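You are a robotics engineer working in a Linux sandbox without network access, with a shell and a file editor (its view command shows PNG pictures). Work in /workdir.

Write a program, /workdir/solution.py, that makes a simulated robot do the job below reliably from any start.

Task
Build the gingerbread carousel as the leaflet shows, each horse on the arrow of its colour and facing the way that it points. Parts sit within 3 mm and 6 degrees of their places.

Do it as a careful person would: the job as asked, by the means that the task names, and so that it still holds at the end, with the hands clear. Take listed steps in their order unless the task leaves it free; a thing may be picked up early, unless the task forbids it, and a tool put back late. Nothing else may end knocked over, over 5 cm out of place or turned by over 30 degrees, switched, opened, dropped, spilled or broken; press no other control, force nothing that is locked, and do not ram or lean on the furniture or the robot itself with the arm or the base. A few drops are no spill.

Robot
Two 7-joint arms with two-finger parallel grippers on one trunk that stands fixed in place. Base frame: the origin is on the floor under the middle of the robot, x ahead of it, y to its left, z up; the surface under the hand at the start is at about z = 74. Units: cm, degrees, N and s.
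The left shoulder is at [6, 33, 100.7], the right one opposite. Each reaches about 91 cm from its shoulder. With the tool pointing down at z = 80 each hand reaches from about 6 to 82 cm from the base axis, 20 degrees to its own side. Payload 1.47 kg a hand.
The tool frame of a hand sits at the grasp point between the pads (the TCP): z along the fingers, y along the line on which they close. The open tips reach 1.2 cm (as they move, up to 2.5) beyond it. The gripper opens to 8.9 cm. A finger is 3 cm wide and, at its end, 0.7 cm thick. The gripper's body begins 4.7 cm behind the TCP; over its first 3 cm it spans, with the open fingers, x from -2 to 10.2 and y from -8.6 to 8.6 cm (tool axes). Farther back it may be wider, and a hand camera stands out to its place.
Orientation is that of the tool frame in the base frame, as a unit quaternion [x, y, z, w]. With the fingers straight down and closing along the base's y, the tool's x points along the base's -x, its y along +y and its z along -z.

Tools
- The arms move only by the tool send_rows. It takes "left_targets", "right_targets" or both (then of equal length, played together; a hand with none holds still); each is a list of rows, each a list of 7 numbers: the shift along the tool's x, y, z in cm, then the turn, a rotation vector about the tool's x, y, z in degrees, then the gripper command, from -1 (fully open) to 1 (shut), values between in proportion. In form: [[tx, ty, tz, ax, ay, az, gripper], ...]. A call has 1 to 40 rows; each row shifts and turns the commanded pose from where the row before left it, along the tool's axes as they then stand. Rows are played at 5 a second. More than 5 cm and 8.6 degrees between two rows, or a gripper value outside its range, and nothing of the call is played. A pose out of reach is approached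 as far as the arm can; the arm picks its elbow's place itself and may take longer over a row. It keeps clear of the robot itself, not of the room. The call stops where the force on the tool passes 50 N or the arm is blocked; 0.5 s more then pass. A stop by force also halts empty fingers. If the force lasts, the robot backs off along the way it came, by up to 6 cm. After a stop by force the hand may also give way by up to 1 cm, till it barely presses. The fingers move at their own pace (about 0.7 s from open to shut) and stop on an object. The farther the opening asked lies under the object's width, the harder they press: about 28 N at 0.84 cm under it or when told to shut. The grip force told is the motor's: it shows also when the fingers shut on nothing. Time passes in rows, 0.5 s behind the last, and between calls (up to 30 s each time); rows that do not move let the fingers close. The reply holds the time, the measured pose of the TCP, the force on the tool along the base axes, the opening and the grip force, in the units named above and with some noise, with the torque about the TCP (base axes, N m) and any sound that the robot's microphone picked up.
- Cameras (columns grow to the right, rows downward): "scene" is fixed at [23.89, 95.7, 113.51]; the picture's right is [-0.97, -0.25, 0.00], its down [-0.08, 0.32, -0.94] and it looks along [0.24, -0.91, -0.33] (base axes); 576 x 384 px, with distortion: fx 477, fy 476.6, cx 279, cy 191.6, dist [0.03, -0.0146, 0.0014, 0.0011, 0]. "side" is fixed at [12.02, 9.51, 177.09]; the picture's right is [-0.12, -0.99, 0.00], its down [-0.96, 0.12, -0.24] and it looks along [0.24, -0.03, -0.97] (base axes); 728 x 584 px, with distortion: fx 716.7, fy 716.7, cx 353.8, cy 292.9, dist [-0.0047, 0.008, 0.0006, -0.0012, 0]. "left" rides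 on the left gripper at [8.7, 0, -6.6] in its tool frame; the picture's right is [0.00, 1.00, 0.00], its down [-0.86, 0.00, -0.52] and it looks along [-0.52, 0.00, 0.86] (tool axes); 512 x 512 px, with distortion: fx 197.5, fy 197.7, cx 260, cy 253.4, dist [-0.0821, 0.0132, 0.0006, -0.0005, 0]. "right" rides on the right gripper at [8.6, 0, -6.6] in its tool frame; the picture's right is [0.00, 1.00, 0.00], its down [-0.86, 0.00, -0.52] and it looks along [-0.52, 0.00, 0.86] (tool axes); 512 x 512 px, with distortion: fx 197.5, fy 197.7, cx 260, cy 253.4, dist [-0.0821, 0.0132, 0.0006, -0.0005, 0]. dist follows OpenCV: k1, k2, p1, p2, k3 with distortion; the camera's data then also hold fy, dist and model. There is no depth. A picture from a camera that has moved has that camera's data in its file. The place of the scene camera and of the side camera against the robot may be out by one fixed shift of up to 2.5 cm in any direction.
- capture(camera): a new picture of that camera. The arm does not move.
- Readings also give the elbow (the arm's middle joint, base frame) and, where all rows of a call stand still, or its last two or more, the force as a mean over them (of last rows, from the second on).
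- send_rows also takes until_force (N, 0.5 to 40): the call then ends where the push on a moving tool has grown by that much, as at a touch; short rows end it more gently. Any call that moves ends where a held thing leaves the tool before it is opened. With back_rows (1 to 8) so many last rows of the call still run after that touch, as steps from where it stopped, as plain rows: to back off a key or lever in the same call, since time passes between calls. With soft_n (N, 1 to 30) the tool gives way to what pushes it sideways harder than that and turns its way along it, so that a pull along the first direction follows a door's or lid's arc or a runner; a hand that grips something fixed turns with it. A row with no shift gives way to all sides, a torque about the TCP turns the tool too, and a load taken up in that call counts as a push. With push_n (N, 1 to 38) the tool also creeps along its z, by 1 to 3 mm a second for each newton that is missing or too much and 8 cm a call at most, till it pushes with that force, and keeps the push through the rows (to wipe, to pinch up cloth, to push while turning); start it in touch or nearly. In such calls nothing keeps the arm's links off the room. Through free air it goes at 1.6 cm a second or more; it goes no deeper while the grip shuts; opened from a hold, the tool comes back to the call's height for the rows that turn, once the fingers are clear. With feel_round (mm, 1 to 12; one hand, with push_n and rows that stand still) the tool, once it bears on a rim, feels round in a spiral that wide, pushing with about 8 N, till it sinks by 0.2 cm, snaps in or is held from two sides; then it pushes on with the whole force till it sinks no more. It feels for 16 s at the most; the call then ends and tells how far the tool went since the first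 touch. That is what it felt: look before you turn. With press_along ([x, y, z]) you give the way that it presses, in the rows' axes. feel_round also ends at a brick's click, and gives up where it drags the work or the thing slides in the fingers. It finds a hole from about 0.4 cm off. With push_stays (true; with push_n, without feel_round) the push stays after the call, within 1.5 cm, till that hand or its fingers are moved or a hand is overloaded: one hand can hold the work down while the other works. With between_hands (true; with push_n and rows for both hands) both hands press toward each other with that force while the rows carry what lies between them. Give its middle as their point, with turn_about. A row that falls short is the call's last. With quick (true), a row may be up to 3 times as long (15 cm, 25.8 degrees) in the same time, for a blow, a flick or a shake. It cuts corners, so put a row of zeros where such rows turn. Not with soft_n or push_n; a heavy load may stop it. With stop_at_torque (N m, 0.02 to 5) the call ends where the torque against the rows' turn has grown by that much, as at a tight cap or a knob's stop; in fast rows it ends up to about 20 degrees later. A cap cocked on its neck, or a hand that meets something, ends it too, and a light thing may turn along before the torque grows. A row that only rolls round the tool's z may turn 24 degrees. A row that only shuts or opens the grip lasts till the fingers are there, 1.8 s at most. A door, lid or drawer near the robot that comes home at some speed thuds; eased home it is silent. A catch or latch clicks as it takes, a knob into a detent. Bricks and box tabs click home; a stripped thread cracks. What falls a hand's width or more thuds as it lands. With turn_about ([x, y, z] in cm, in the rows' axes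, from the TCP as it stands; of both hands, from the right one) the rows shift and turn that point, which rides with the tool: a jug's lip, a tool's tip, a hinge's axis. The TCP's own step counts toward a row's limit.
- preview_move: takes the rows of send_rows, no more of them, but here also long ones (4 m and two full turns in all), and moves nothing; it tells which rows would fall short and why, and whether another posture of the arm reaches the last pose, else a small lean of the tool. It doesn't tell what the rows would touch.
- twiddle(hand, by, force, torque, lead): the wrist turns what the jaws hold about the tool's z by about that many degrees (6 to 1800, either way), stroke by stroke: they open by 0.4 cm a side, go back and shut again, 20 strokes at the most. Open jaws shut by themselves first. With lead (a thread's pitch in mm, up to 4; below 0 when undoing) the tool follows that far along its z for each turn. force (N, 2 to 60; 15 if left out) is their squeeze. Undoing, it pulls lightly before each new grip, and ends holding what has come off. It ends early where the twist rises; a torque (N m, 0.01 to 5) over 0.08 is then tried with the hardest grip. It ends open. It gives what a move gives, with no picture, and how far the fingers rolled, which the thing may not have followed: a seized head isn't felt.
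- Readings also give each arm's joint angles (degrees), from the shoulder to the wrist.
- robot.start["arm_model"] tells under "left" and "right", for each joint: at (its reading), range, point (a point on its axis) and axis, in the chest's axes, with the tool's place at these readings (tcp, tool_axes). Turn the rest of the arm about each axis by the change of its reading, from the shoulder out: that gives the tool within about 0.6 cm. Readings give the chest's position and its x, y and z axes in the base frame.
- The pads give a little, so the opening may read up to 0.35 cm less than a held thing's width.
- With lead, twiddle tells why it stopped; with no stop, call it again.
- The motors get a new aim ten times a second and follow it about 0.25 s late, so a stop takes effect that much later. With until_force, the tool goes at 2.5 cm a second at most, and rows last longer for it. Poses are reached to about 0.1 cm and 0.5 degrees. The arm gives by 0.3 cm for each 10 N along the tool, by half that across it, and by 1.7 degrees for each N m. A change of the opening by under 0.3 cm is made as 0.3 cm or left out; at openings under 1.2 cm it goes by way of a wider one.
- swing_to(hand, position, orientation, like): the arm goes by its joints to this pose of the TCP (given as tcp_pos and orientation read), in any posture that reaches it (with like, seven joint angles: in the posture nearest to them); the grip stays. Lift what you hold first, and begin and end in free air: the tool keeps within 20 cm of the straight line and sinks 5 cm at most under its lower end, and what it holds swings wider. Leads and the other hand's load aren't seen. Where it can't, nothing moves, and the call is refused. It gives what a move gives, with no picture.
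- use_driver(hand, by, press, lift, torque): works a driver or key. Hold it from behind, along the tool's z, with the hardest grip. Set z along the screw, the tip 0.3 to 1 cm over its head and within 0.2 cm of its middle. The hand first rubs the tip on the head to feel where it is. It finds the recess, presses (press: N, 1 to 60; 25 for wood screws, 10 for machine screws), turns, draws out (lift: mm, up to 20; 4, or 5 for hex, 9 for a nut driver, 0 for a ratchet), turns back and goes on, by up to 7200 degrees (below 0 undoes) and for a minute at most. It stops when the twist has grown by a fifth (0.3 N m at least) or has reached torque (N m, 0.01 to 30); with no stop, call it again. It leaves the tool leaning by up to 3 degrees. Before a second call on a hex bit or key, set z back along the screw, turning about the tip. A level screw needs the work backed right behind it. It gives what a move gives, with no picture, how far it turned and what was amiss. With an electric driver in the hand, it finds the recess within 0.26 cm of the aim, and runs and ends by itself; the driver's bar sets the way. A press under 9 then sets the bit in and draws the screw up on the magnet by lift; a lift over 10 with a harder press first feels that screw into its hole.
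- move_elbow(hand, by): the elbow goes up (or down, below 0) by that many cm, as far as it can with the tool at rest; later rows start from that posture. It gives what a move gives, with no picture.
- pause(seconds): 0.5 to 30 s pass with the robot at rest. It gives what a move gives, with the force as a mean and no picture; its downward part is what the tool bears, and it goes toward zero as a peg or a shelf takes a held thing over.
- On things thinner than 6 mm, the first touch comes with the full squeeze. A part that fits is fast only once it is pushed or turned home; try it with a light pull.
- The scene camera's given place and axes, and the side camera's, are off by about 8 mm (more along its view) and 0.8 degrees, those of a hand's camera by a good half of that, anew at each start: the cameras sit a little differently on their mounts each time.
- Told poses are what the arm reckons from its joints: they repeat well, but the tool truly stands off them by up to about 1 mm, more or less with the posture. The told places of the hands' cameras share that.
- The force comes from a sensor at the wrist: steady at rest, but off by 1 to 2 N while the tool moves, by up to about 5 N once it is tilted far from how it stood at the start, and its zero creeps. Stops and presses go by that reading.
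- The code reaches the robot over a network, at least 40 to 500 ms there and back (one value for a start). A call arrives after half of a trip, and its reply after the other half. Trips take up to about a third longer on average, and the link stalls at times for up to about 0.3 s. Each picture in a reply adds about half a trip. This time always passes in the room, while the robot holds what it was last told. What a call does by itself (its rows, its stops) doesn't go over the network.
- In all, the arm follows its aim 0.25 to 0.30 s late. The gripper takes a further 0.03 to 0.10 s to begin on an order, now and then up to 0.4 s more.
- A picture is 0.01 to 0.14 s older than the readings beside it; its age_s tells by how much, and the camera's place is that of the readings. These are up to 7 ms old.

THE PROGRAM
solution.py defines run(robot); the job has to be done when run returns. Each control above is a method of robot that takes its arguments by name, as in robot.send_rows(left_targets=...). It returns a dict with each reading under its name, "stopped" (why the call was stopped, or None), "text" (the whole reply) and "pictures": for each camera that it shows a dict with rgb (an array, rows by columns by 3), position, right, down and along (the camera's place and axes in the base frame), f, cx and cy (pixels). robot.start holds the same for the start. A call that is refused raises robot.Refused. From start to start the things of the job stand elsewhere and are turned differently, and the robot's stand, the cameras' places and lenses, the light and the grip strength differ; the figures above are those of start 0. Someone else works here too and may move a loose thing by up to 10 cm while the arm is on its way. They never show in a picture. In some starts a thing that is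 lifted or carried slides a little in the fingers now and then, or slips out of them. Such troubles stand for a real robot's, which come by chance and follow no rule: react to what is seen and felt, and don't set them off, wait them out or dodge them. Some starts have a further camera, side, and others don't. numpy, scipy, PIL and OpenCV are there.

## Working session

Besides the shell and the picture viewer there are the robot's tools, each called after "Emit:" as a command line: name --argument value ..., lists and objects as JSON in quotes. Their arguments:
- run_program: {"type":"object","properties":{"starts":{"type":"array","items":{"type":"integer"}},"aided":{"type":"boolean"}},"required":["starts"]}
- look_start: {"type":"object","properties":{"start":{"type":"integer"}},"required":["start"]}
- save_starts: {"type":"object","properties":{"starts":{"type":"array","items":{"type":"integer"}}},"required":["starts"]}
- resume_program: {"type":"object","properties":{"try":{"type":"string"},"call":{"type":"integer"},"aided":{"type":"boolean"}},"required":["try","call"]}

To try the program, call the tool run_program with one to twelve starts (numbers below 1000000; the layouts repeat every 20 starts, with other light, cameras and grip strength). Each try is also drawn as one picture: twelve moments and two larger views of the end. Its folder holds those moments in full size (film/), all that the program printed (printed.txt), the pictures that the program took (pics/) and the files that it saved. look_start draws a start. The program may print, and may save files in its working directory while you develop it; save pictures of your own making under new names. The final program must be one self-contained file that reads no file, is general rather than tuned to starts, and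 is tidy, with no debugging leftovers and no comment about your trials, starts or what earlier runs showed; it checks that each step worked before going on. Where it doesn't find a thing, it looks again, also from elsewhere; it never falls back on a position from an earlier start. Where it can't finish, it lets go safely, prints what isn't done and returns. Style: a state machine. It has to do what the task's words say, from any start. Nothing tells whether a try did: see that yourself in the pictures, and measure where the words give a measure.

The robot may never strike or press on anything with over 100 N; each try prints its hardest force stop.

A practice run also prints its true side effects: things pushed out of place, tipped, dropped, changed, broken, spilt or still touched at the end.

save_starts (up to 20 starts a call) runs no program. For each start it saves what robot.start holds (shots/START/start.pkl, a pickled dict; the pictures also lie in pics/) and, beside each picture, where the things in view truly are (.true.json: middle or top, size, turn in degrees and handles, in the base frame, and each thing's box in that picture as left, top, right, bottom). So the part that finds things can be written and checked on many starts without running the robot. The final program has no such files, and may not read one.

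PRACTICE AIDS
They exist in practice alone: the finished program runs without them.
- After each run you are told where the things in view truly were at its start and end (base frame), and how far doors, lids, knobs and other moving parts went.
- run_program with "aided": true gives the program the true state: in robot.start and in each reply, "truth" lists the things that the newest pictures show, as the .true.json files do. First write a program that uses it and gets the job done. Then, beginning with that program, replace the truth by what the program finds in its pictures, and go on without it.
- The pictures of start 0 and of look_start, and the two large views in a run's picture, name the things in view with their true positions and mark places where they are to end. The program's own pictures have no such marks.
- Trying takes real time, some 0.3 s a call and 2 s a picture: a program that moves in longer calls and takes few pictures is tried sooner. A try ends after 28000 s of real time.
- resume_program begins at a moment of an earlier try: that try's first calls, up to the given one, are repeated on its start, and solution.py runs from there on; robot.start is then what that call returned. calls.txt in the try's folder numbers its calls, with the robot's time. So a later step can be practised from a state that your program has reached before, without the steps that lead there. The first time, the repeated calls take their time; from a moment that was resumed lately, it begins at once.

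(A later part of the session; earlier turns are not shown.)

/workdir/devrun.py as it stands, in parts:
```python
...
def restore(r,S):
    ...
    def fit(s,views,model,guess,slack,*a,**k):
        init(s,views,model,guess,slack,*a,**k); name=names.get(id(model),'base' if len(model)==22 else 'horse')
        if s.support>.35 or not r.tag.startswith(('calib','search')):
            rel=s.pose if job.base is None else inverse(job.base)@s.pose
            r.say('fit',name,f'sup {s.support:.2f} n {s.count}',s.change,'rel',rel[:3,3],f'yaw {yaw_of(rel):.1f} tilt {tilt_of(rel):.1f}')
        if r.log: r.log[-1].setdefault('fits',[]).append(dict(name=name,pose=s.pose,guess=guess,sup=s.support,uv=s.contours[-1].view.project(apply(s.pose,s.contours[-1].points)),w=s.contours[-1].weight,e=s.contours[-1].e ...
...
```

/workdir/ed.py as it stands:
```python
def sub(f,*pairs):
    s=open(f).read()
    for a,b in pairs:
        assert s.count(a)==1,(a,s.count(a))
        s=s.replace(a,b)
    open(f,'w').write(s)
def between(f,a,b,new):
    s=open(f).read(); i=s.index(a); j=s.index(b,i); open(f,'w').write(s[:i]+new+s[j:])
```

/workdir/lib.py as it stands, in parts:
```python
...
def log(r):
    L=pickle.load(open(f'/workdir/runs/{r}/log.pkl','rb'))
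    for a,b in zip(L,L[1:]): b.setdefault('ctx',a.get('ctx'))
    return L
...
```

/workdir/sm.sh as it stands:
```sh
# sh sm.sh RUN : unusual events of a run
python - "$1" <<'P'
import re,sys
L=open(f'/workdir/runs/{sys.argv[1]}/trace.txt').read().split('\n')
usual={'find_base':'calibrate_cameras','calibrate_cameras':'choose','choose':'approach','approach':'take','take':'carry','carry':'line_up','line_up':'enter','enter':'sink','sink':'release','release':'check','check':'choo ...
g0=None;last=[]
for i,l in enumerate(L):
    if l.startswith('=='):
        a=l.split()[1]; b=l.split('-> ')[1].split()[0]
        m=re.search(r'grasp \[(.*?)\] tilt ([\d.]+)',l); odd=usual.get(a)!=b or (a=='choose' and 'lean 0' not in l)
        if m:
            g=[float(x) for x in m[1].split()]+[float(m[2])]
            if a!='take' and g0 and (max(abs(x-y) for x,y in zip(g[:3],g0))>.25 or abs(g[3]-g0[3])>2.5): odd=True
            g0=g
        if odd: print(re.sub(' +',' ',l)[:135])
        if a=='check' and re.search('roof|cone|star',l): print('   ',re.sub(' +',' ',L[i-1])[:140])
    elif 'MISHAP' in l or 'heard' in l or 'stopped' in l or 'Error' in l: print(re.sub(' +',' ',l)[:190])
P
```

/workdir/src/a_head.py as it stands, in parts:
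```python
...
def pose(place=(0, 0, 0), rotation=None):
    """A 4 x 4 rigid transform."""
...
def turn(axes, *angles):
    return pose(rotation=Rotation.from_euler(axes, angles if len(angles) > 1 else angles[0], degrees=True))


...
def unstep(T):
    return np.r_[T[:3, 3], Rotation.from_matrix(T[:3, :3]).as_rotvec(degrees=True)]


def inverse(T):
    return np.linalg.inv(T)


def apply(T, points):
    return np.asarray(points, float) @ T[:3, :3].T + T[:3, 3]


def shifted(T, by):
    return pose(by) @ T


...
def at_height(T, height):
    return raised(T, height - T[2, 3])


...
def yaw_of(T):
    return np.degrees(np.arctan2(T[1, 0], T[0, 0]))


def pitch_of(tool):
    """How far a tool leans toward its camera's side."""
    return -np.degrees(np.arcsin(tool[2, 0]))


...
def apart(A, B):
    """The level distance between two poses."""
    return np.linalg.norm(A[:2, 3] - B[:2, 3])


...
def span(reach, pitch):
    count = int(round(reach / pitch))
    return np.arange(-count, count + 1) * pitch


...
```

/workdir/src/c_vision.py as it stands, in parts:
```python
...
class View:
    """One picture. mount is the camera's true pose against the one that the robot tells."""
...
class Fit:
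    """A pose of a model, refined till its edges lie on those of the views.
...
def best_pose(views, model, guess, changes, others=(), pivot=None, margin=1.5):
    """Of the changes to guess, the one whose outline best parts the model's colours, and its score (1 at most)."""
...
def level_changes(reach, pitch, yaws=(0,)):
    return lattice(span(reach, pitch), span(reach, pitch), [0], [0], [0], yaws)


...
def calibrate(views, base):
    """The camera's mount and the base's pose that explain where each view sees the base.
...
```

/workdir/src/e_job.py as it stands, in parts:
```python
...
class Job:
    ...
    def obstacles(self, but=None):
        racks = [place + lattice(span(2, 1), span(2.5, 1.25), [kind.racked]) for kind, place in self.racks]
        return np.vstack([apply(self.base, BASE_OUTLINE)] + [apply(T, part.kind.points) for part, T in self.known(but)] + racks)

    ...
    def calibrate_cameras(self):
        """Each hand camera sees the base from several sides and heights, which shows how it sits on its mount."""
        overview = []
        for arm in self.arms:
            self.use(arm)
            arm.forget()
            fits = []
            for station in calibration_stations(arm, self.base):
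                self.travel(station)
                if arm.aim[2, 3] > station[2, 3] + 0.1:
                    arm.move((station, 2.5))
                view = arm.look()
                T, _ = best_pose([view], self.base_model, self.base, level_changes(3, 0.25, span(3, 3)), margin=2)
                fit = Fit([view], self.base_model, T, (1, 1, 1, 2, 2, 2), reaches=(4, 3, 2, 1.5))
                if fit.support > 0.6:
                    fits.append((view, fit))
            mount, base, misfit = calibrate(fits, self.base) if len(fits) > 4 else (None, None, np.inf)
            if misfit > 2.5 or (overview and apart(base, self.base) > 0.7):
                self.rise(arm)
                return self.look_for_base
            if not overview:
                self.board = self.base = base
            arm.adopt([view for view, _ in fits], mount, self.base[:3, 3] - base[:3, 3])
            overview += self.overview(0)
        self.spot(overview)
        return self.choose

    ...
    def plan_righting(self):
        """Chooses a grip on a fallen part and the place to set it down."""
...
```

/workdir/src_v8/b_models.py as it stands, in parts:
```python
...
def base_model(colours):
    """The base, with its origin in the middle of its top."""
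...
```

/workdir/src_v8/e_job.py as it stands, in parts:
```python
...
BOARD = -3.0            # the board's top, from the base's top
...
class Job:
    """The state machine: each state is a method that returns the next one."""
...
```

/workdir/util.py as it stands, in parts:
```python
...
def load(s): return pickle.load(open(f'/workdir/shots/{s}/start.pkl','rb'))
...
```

```bash
cd /workdir && python - <<'E'
from ed import *
sub('src/e_job.py',
("""            fits = []
            for station""","""            fits, guess = [], self.base
            for station"""),
("""self.base_model, self.base, level_changes(3, 0.25, span(3, 3)), margin=2)""","""self.base_model, guess, level_changes(3, 0.25, span(3, 3)), margin=2)"""),
("""                    fits.append((view, fit))
""","""                    fits.append((view, fit))
                    guess = at_height(self.base, fit.pose[2, 3])
"""))
E
cat > t.py <<'E'
from lib import *
for run_ in ('029_start24','024_start23'):
    L=[p for p in log(run_) if p['tag'].startswith('calib')]
    S=pickle.load(open(f'runs/{run_}/states.pkl','rb')); cols=next(iter(S.values()))['colours']; M=base_model(cols)
    for P in (L[:7],L[9:16]):
        fits=[]; b=at_height(L[0]['ctx']['base'],78.4); guess=b
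        for p in P:
            v=View(p); T,_=best_pose([v],M,guess,level_changes(3,.25,span(3,3)),margin=2); f=Fit([v],M,T,(1,1,1,2,2,2),reaches=(4,3,2,1.5)); fits.append((v,f)); guess=at_height(b,f.pose[2,3])
        c=calibrate(fits,b); print(run_,[round(f.support,2) for v,f in fits],c[2],c[1][:3,3],unstep(c[0]))
E
python t.py; rm -f extra.py; sh mk.sh
```

```text
029_start24 [0.97, 0.96, 0.97, 0.96, 0.95, 0.98, 0.98] 0.7341713927350967 [53.566  2.847 78.503] [-0.476  0.346  0.869  0.328  0.296 -0.065]
029_start24 [0.96, 0.96, 0.97, 0.96, 0.95, 0.99, 0.98] 0.8038275160285866 [53.685  2.966 78.31 ] [ 0.233  0.204  0.212 -0.513  0.434  0.397]
024_start23 [0.97, 0.96, 0.96, 0.96, 0.95, 0.98, 0.98] 0.5296334770159671 [43.3   17.214 78.496] [-0.055 -0.928 -0.093 -0.328  0.483  0.166]
024_start23 [0.96, 0.95, 0.97, 0.95, 0.94, 0.97, 0.97] 0.6727700856427843 [43.211 17.233 78.36 ] [-0.171  0.146 -0.248  0.226  0.322  0.003]
```

Emit:
run_program --starts '[26,27,28,29]'

```text
start 26: the program ran to its end; ended at 1064 s after 442 calls; force stops 0; side effects: none; picture: runs/031_start26/film.png
truly, at the start (base frame, cm): gingerbread base middle [48.5, 7.9, 76.9], turned -90.0 degrees; pink gingerbread horse middle [51.5, -25.3, 79.0], turned -180.0 degrees; blue gingerbread horse middle [51.5, -9.7, 79.0], turned 0.0 degrees; green gingerbread horse middle [51.5, -30.5, 79.0], turned 0.0 degrees; yellow gingerbread horse middle [51.5, -14.9, 79.0], turned -180.0 degrees; purple gingerbread horse middle [51.5, -20.1, 79.0], turned 0.0 degrees; wafer column middle [34.0, 24.4, 80.8], turned -90.0 degrees; candy stick middle [37.0, -13.7, 82.6], turned -90.0 degrees; gumdrop middle [31.8, 18.3, 76.5], turned -90.0 degrees; candy stick middle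 [37.0, -18.3, 82.6], turned -90.0 degrees; gumdrop middle [31.8, 13.1, 76.5], turned -90.0 degrees; candy stick middle [37.0, -22.9, 82.6], turned -90.0 degrees; gumdrop middle [31.8, 7.9, 76.5], turned -90.0 degrees; candy stick middle [37.0, -27.5, 82.6], turned -90.0 degrees; gumdrop middle [31.8, 2.7, 76.5], turned -90.0 degrees; candy stick middle [37.0, -32.1, 82.6], turned -90.0 degrees
truly, at the end (base frame, cm): gingerbread base middle [48.5, 7.9, 76.9], turned -90.0 degrees; pink gingerbread horse middle [42.1, 8.0, 79.8], turned -91.0 degrees; blue gingerbread horse middle [46.5, 1.9, 79.8], turned -18.0 degrees; green gingerbread horse middle [53.6, 4.2, 79.8], turned 53.0 degrees; yellow gingerbread horse middle [53.7, 11.7, 79.8], turned 127.0 degrees; purple gingerbread horse middle [46.5, 14.0, 79.8], turned -162.0 degrees; wafer column middle [48.5, 8.0, 82.2], turned -106.0 degrees; candy stick middle [50.9, 15.4, 82.6], turned -45.0 degrees; gumdrop middle [42.3, 3.3, 88.3], turned -152.0 degrees; candy stick middle [42.2, 12.5, 82.6], turned -91.0 degrees; gumdrop middle [50.9, 15.4, 88.3], turned 2.0 degrees; candy stick middle [56.3, 7.9, 82.6], turned -90.0 degrees; gumdrop middle [56.3, 7.9, 88.3], turned 60.0 degrees; candy stick middle [42.2, 3.3, 82.6], turned -90.0 degrees; gumdrop middle [42.2, 12.5, 88.3], turned -46.0 degrees; candy stick middle [50.9, 0.5, 82.6], turned -60.0 degrees
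real 1670 s

start 27: the program ran to its end; ended at 850 s after 442 calls; force stops 0; side effects: none; picture: runs/031_start27/film.png
truly, at the start (base frame, cm): gingerbread base middle [48.1, 4.8, 76.9], turned -89.0 degrees; pink gingerbread horse middle [51.7, -28.4, 79.0], turned -179.0 degrees; blue gingerbread horse middle [51.4, -12.8, 79.0], turned 1.0 degrees; green gingerbread horse middle [51.8, -33.6, 79.0], turned 1.0 degrees; yellow gingerbread horse middle [51.5, -18.0, 79.0], turned -179.0 degrees; purple gingerbread horse middle [51.6, -23.2, 79.0], turned 1.0 degrees; wafer column middle [33.4, 21.0, 80.8], turned -89.0 degrees; candy stick middle [37.0, -17.0, 82.6], turned -89.0 degrees; gumdrop middle [31.3, 14.9, 76.5], turned -89.0 degrees; candy stick middle [37.1, -21.6, 82.6], turned -89.0 degrees; gumdrop middle [31.4, 9.7, 76.5], turned -89.0 degrees; candy stick middle [37.2, -26.2, 82.6], turned -89.0 degrees; gumdrop middle [31.5, 4.5, 76.5], turned -89.0 degrees; candy stick middle [37.2, -30.8, 82.6], turned -89.0 degrees; gumdrop middle [31.5, -0.7, 76.5], turned -89.0 degrees; candy stick middle [37.3, -35.4, 82.6], turned -89.0 degrees
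truly, at the end (base frame, cm): gingerbread base middle [48.1, 4.8, 76.9], turned -89.0 degrees; pink gingerbread horse middle [41.7, 4.7, 79.8], turned -88.0 degrees; blue gingerbread horse middle [46.3, -1.3, 79.8], turned -17.0 degrees; green gingerbread horse middle [53.4, 1.1, 79.8], turned 56.0 degrees; yellow gingerbread horse middle [53.2, 8.6, 79.8], turned 127.0 degrees; purple gingerbread horse middle [46.1, 10.8, 79.8], turned -161.0 degrees; wafer column middle [48.1, 4.8, 82.2], turned -88.0 degrees; candy stick middle [50.4, 12.3, 82.6], turned -59.0 degrees; gumdrop middle [41.9, 0.1, 88.3], turned -61.0 degrees; candy stick middle [41.8, 9.3, 82.6], turned -89.0 degrees; gumdrop middle [50.4, 12.3, 88.3], turned -11.0 degrees; candy stick middle [56.0, 4.9, 82.6], turned -104.0 degrees; gumdrop middle [56.0, 4.9, 88.3], turned 61.0 degrees; candy stick middle [41.9, 0.1, 82.6], turned -91.0 degrees; gumdrop middle [41.8, 9.2, 88.3], turned -46.0 degrees; candy stick middle [50.7, -2.6, 82.6], turned -58.0 degrees
real 1410 s

start 28: the program ran to its end; ended at 891 s after 441 calls; force stops 0; side effects: none; picture: runs/031_start28/film.png
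truly, at the start (base frame, cm): gingerbread base middle [43.4, 2.8, 76.9], turned -91.0 degrees; pink gingerbread horse middle [46.0, -30.5, 79.0], turned 179.0 degrees; blue gingerbread horse middle [46.1, -14.9, 79.0], turned -1.0 degrees; green gingerbread horse middle [45.9, -35.7, 79.0], turned -1.0 degrees; yellow gingerbread horse middle [46.1, -20.1, 79.0], turned 179.0 degrees; purple gingerbread horse middle [46.0, -25.3, 79.0], turned -1.0 degrees; wafer column middle [29.1, 19.5, 80.8], turned -91.0 degrees; candy stick middle [31.6, -18.7, 82.6], turned -91.0 degrees; gumdrop middle [26.8, 13.4, 76.5], turned -91.0 degrees; candy stick middle [31.5, -23.3, 82.6], turned -91.0 degrees; gumdrop middle [26.7, 8.2, 76.5], turned -91.0 degrees; candy stick middle [31.5, -27.9, 82.6], turned -91.0 degrees; gumdrop middle [26.7, 3.0, 76.5], turned -91.0 degrees; candy stick middle [31.4, -32.5, 82.6], turned -91.0 degrees; gumdrop middle [26.6, -2.2, 76.5], turned -91.0 degrees; candy stick middle [31.4, -37.1, 82.6], turned -91.0 degrees
truly, at the end (base frame, cm): gingerbread base middle [43.4, 2.8, 76.9], turned -91.0 degrees; pink gingerbread horse middle [36.9, 2.9, 79.8], turned -90.0 degrees; blue gingerbread horse middle [41.3, -3.2, 79.8], turned -19.0 degrees; green gingerbread horse middle [48.5, -1.0, 79.8], turned 53.0 degrees; yellow gingerbread horse middle [48.6, 6.5, 79.8], turned 125.0 degrees; purple gingerbread horse middle [41.4, 8.9, 79.8], turned -163.0 degrees; wafer column middle [43.3, 2.7, 82.2], turned -105.0 degrees; candy stick middle [45.9, 10.2, 82.6], turned -61.0 degrees; gumdrop middle [45.8, -4.6, 88.3], turned -65.0 degrees; candy stick middle [37.1, 7.4, 82.6], turned -75.0 degrees; gumdrop middle [37.1, 7.3, 88.3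], turned -28.0 degrees; candy stick middle [51.2, 2.7, 82.6], turned -90.0 degrees; gumdrop middle [51.2, 2.6, 88.3], turned 59.0 degrees; candy stick middle [37.0, -1.7, 82.6], turned -91.0 degrees; gumdrop middle [45.9, 10.2, 88.3], turned -49.0 degrees; candy stick middle [45.7, -4.6, 82.6], turned -45.0 degrees
real 1432 s

start 29: the program ran to its end; ended at 951 s after 446 calls; force stops 0; side effects: none; picture: runs/031_start29/film.png
truly, at the start (base frame, cm): gingerbread base middle [41.8, 1.8, 76.9], turned -90.0 degrees; pink gingerbread horse middle [44.9, -31.4, 79.0], turned -180.0 degrees; blue gingerbread horse middle [44.9, -15.8, 79.0], turned 0.0 degrees; green gingerbread horse middle [44.9, -36.6, 79.0], turned 0.0 degrees; yellow gingerbread horse middle [44.9, -21.0, 79.0], turned -180.0 degrees; purple gingerbread horse middle [44.9, -26.2, 79.0], turned 0.0 degrees; wafer column middle [27.3, 18.2, 80.8], turned -90.0 degrees; candy stick middle [30.4, -19.8, 82.6], turned -90.0 degrees; gumdrop middle [25.1, 12.1, 76.5], turned -90.0 degrees; candy stick middle [30.4, -24.4, 82.6], turned -90.0 degrees; gumdrop middle [25.1, 6.9, 76.5], turned -90.0 degrees; candy stick middle [30.4, -29.0, 82.6], turned -90.0 degrees; gumdrop middle [25.1, 1.7, 76.5], turned -90.0 degrees; candy stick middle [30.4, -33.6, 82.6], turned -90.0 degrees; gumdrop middle [25.2, -3.5, 76.5], turned -90.0 degrees; candy stick middle [30.4, -38.2, 82.6], turned -90.0 degrees
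truly, at the end (base frame, cm): gingerbread base middle [41.8, 1.8, 76.9], turned -90.0 degrees; pink gingerbread horse middle [35.5, 1.7, 79.8], turned -90.0 degrees; blue gingerbread horse middle [39.9, -4.3, 79.8], turned -17.0 degrees; green gingerbread horse middle [47.0, -1.9, 79.8], turned 54.0 degrees; yellow gingerbread horse middle [47.0, 5.6, 79.8], turned 126.0 degrees; purple gingerbread horse middle [39.9, 7.9, 79.8], turned -161.0 degrees; wafer column middle [41.9, 1.8, 82.2], turned -120.0 degrees; candy stick middle [44.2, 9.2, 82.6], turned -90.0 degrees; gumdrop middle [44.3, -5.7, 88.3], turned -62.0 degrees; candy stick middle [35.5, 6.3, 82.6], turned -75.0 degrees; gumdrop middle [35.5, 6.4, 88.3], turned -30.0 degrees; candy stick middle [49.6, 1.8, 82.6], turned -90.0 degrees; gumdrop middle [49.6, 1.8, 88.3], turned 60.0 degrees; candy stick middle [35.6, -2.8, 82.6], turned 0.0 degrees; gumdrop middle [44.2, 9.2, 88.3], turned -47.0 degrees; candy stick middle [44.3, -5.6, 82.6], turned -45.0 degrees
real 1496 s
```

```bash
cd /workdir; for s in 26 27 28 29; do echo == $s; sh sm.sh 031_start$s; cat runs/031_start$s/printed.txt | head -5; done; cp -r src src_v9
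```

```text
== 26
#286 t709.5 [take roof] send_rows left 2 [49.03, 37.91, 78.63] e(0.06 0.04 0.07) F[-1.1, -0.8, 2.7] o3.92 g2.7 stopped in row 2 (left hand): the held thing left the tool; the commanded p 
== enter roof -> sink n 295 cpu 1.9 miss [-0.002 0.043 -0.909] grasp [-0.078 0.079 3.644] tilt 0.4
     fit roof sup 0.88 n 1458 [-0.017 -0.016 -0.03 -0.123 0.041 -0.118 -0.015] rel [-0.017 -0.016 7.97 ] yaw -0.1 tilt 0.1
     fit cone sup 0.83 n 150 [-0.007 -0.009 0.008 -0.049 0.974 0.185 0.004] rel [-0.03 0.017 8.843] yaw -30.6 tilt 0.8
     fit star sup 0.88 n 69 [-0.038 -0.056 -0.075 0.439 -0.256 0.081 0.002] rel [ 0.053 0.057 12.751] yaw 90.1 tilt 0.4
== choose star -> finish n 440 cpu 0.0 
== finish -> None n 442 cpu 0.0 
real 1670 s
== 27
#231 t471.6 [sink stick] send_rows right 10 {'until_force': 2.5} [55.86, 4.85, 86.93] e(0.00 -0.07 -0.08) m(0.01 0.00 -1.58) F[0.2, 0.6, 0.1] o0.95 g15.1 stopped in row 10 (right hand): the 
     fit roof sup 0.90 n 1407 [-0.081 0.048 -0.045 -0.083 0.076 -0.121 0.011] rel [-0.081 0.048 7.955] yaw -0.1 tilt 0.1
     fit cone sup 0.80 n 143 [-0.071 0.038 0.113 0.075 0.97 0.487 -0.007] rel [-0.047 0.098 8.909] yaw -32.5 tilt 0.9
     fit star sup 0.75 n 68 [ 0.019 0.027 0.186 -0.062 0.018 0.416 0.002] rel [-0.035 0.076 12.974] yaw 90.4 tilt 0.2
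== choose star -> finish n 440 cpu 0.0 
== finish -> None n 442 cpu 0.0 
real 1410 s
== 28
#104 t239.4 [enter pink horse] send_rows right 15 {'until_force': 2.5} [36.8, 3.0, 83.78] e(-0.01 0.07 0.29) m(-0.05 0.03 -0.33) F[0.5, -0.3, -0.5] o0.88 g3.1 stopped in row 13 (right hand):
#191 t411.0 [sink stick] send_rows left 11 {'until_force': 2.5} [45.85, 10.15, 86.79] e(-0.01 -0.06 0.04) m(-0.00 0.02 -1.55) F[-0.3, 0.1, 0.1] o1.0 g6.6 stopped in row 11 (left hand): the f
#209 t446.9 [enter stick] send_rows right 14 {'until_force': 2.5} [37.08, 7.54, 88.37] e(0.01 -0.04 0.61) m(0.04 -0.01 -0.09) F[0.5, -0.3, 0.0] o0.96 g6.4 stopped in row 8 (right hand): the 
     fit roof sup 0.83 n 1523 [ 0.068 -0.021 0.017 0.115 0.084 -0.233 -0.019] rel [ 0.068 -0.021 8.017] yaw -0.2 tilt 0.1
== enter cone -> sink n 415 cpu 0.9 miss [-0.016 0.034 -0.642] grasp [-0.136 -0.019 2.456] tilt 7.1
     fit cone sup 0.83 n 148 [ 0.018 0.016 0.022 0.296 0.886 -0.723 0.005] rel [0.033 0.042 8.878] yaw -30.6 tilt 0.8
     fit star sup 0.92 n 68 [-0.066 -0.039 -0.065 -0.08 -0.403 0.109 -0.003] rel [ 0.069 -0.041 12.828] yaw 90.1 tilt 0.2
== choose star -> finish n 439 cpu 0.0 
== finish -> None n 441 cpu 0.0 
real 1432 s
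== 29
     fit roof sup 0.82 n 1476 [ 0.041 -0.009 -0.006 0.083 0.153 -0.145 -0.017] rel [ 0.041 -0.009 7.994] yaw -0.1 tilt 0.2
== enter cone -> sink n 418 cpu 1.3 miss [-0.081 0.155 -0.724] grasp [-0.132 0.033 2.576] tilt 5.3
     fit cone sup 0.96 n 147 [-0.033 0.079 0.029 0.247 0.782 -0.043 0.005] rel [0.012 0.104 8.903] yaw -31.9 tilt 0.8
     fit star sup 0.81 n 72 [-0.004 -0.136 0.075 1.518 -0.003 -0.455 0.002] rel [ 0.07 -0.03 12.889] yaw 89.5 tilt 1.5
== choose star -> finish n 444 cpu 0.0 
== finish -> None n 446 cpu 0.0 
real 1496 s
```

View /workdir/runs/031_start26/film.png

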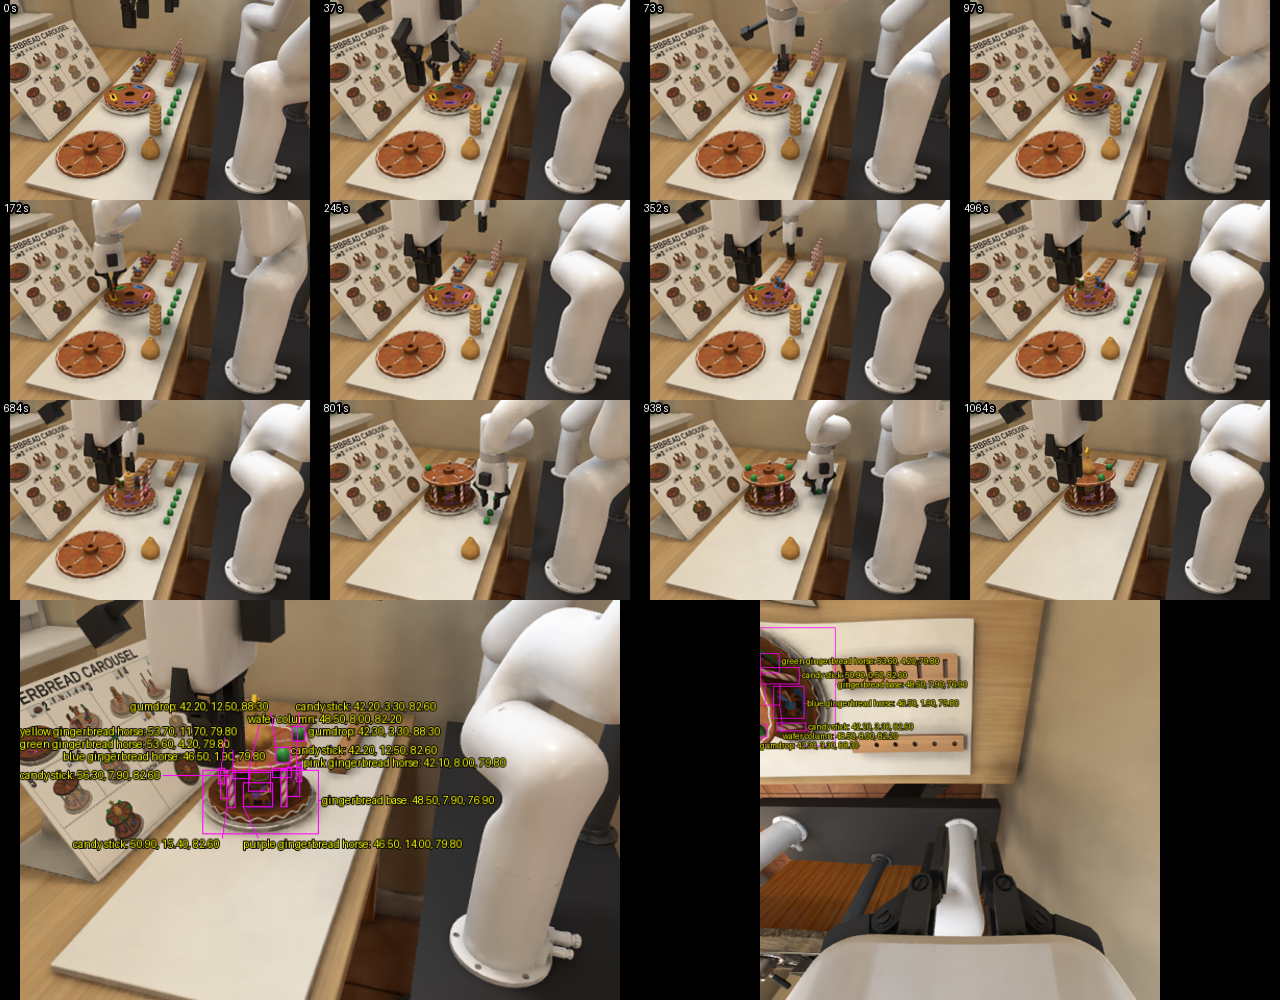

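```bash
cd /workdir && cat > t.py <<'E'
from lib import *
import copy
exec(open('devrun.py').read())
class R: 
    start=pickle.load(open('shots/7/start.pkl','rb')); Refused=Exception
S=pickle.load(open(f'runs/031_start27/states.pkl','rb'))
ks=[k for k in S if k[1]=='choose']
rng=np.random.default_rng(1)
Job.use=lambda s,a: setattr(s,'arm',a)
for idx in (1,5,7,12,14,17,18):
  for trial in range(5):
    r=R(); r.start=dict(R.start); job=restore(r,copy.deepcopy(S[ks[idx]])); job.part=part=next(p for p in job.parts if not p.placed); k=part.kind
    things=job.obstacles(but=part)
    while True:
        T=turn('z',rng.uniform(0,360))@turn('x',90)
        if k.name=='cone': T=turn('z',rng.uniform(0,360))@turn('x',117)
        P=apply(T,k.points); place=apply(job.board,(rng.uniform(-18,8),rng.uniform(-35,30),BOARD))
        T=shifted(T,place-(*P.mean(0)[:2],P[:,2].min())); P=apply(T,np.linspace((0,0,0),(0,0,k.height),9))
        gap=np.linalg.norm(things[:,None,:2]-P[:,:2],axis=2).min()-k.radius
        if gap>0 and apart(T,job.base)>11: break
    part.pose=T; part.last=T[:3,3]; t=time.time()
    try:
        job.plan_righting(); msg=f'{job.arm.side} pick y{yaw_of(job.pick):.0f} p{pitch_of(job.pick):.0f} put {(inverse(job.board)@job.put)[:3,3].round(1)} y{yaw_of(job.put):.0f} p{pitch_of(job.put):.0f} {job.lean}'
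    except Mishap as e: msg=str(e)
    print(k.name,(inverse(job.board)@T)[:2,3].round(1),f'ax {np.degrees(np.arctan2(T[1,2],T[0,2])):.0f} gap {gap:.1f}',msg,f'{time.time()-t:.1f}s')
E
python t.py
```

```text
purple horse [-9.1 16.7] ax 123 gap 0.2 the purple horse lies where it cannot be picked up 0.1s
purple horse [-5. 18.] ax -13 gap 1.0 left pick y-13 p35 put [-13.2  42.2  -0.2] y-60 p-55 -54.999999999999986 1.9s
purple horse [ -6.8 -24.4] ax 33 gap 0.1 left pick y-147 p-35 put [ 7.4 15.   0. ] y0 p-35 None 1.9s
purple horse [ 4.2 15.2] ax -18 gap 2.4 left pick y-18 p-0 put [-13.3  38.8  -0.4] y30 p-0 None 6.2s
purple horse [ -8.9 -11.6] ax 133 gap 0.5 left pick y-47 p-55 put [-2.2 15.   0. ] y-0 p35 34.999999999999986 2.0s
column [-8.7 16.7] ax 8 gap 0.7 left pick y8 p35 put [ 4.1 15.9  2.4] y-30 p-55 -54.999999999999986 3.1s
column [-16.3  18.1] ax 6 gap 1.1 left pick y6 p35 put [ 4.1 15.9  2.4] y-30 p-55 -54.999999999999986 2.3s
column [-9.  17.2] ax 179 gap 4.0 right pick y-1 p-55 put [ -3.2 -15.8   3.1] y-30 p35 34.999999999999986 4.4s
column [-11.7  21.6] ax -150 gap 1.3 right pick y30 p-55 put [ -3.2 -15.8   3.1] y-30 p35 34.999999999999986 3.2s
column [-15.6  34.3] ax -57 gap 0.0 the column lies where it cannot be picked up 0.0s
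stick [  6.7 -27.6] ax 112 gap 0.0 the stick lies where it cannot be picked up 0.0s
stick [ -1.2 -31.9] ax 110 gap 1.7 right pick y110 p-0 put [ -4.5 -20.8  -0.4] y90 p-0 None 4.4s
stick [ -4.1 -11.4] ax -177 gap 0.1 left pick y3 p-55 put [-12.    5.2   5.6] y-90 p35 34.999999999999986 2.3s
stick [12.7 13.2] ax 167 gap 4.0 right pick y167 p35 put [-10.8  10.3   4.8] y60 p-55 -54.999999999999986 2.5s
stick [ 6.4 15.8] ax 165 gap 2.1 right pick y165 p35 put [-10.8  10.3   4.8] y60 p-55 -54.999999999999986 3.4s
gumdrop [-3.2 17. ] ax 8 gap 5.4 left pick y8 p-0 put [ 4.4 17.5 -0.2] y0 p-55 -55.0 4.5s
gumdrop [ 6.5 24.9] ax -130 gap 11.9 left pick y-130 p20 put [ 3.8 17.5 -0.2] y0 p-55 -55.0 4.0s
gumdrop [ -6.1 -16.7] ax -129 gap 0.9 left pick y-129 p-0 put [ 6.9 25.  -0.2] y0 p-55 -55.0 0.8s
gumdrop [-10.6  17.2] ax -83 gap 5.6 left pick y-83 p-20 put [-4.7 27.5 -0. ] y0 p-20 None 6.7s
gumdrop [-8.3 20.9] ax 102 gap 3.9 left pick y102 p-0 put [ 2.1 29.5 -0.2] y30 p-55 -55.0 2.1s
gumdrop [-4.8 16. ] ax -15 gap 3.8 left pick y-15 p-35 put [ 2.5 27.5  0. ] y0 p-35 None 3.8s
gumdrop [-13.8  15.2] ax -81 gap 1.9 left pick y-81 p-0 put [ 2.1 20.5 -0.2] y-30 p-55 -55.0 2.1s
gumdrop [-10.6  10.6] ax 43 gap 3.1 the gumdrop lies where it cannot be picked up 0.1s
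gumdrop [-5.9 20.2] ax 85 gap 7.0 left pick y85 p20 put [ 1.6 20.9 -0.2] y-30 p-55 -55.0 3.8s
gumdrop [ -0.9 -14.8] ax 59 gap 0.7 the gumdrop lies where it cannot be picked up 0.1s
cone [-0.6 15.7] ax 169 gap 2.5 left pick y-11 p-55 put [-0.8 25.   0. ] y-0 p35 35.0 2.0s
cone [-18.   24.5] ax -9 gap 13.7 left pick y-9 p35 put [ 1.8 25.7 -0.2] y-30 p-55 -55.0 5.1s
cone [-14.4  -3.4] ax 96 gap 1.2 the cone lies where it cannot be picked up 0.1s
cone [-6.6 23.6] ax 48 gap 11.2 left pick y48 p35 put [ 1.8 31.9 -0.2] y30 p-55 -55.0 2.9s
cone [-2.9 15.7] ax 171 gap 2.8 right pick y-9 p-55 put [-17.6  -6.4   0. ] y120 p35 35.0 1.9s
star [ 1.4 21.3] ax -97 gap 3.8 left pick y83 p-0 put [ 6.7 17.9 -0.4] y-30 p-0 None 16.0s
star [-9.4 31. ] ax -128 gap 17.4 right pick y52 p-55 put [-2.3 -0.1 17.9] y-179 p35 34.999999999999986 4.7s
star [ -6.6 -25.1] ax 51 gap 1.2 right pick y51 p-20 put [-16.6   8.8  -0. ] y60 p-20 None 14.7s
star [-7.1 10.8] ax -154 gap 0.7 left pick y26 p-55 put [-2.3 -0.1 17.9] y-179 p35 34.999999999999986 1.4s
star [-19.4  15.3] ax -5 gap 8.1 left pick y-5 p-0 put [-3.  25.  -0.4] y0 p-0 None 17.5s
```

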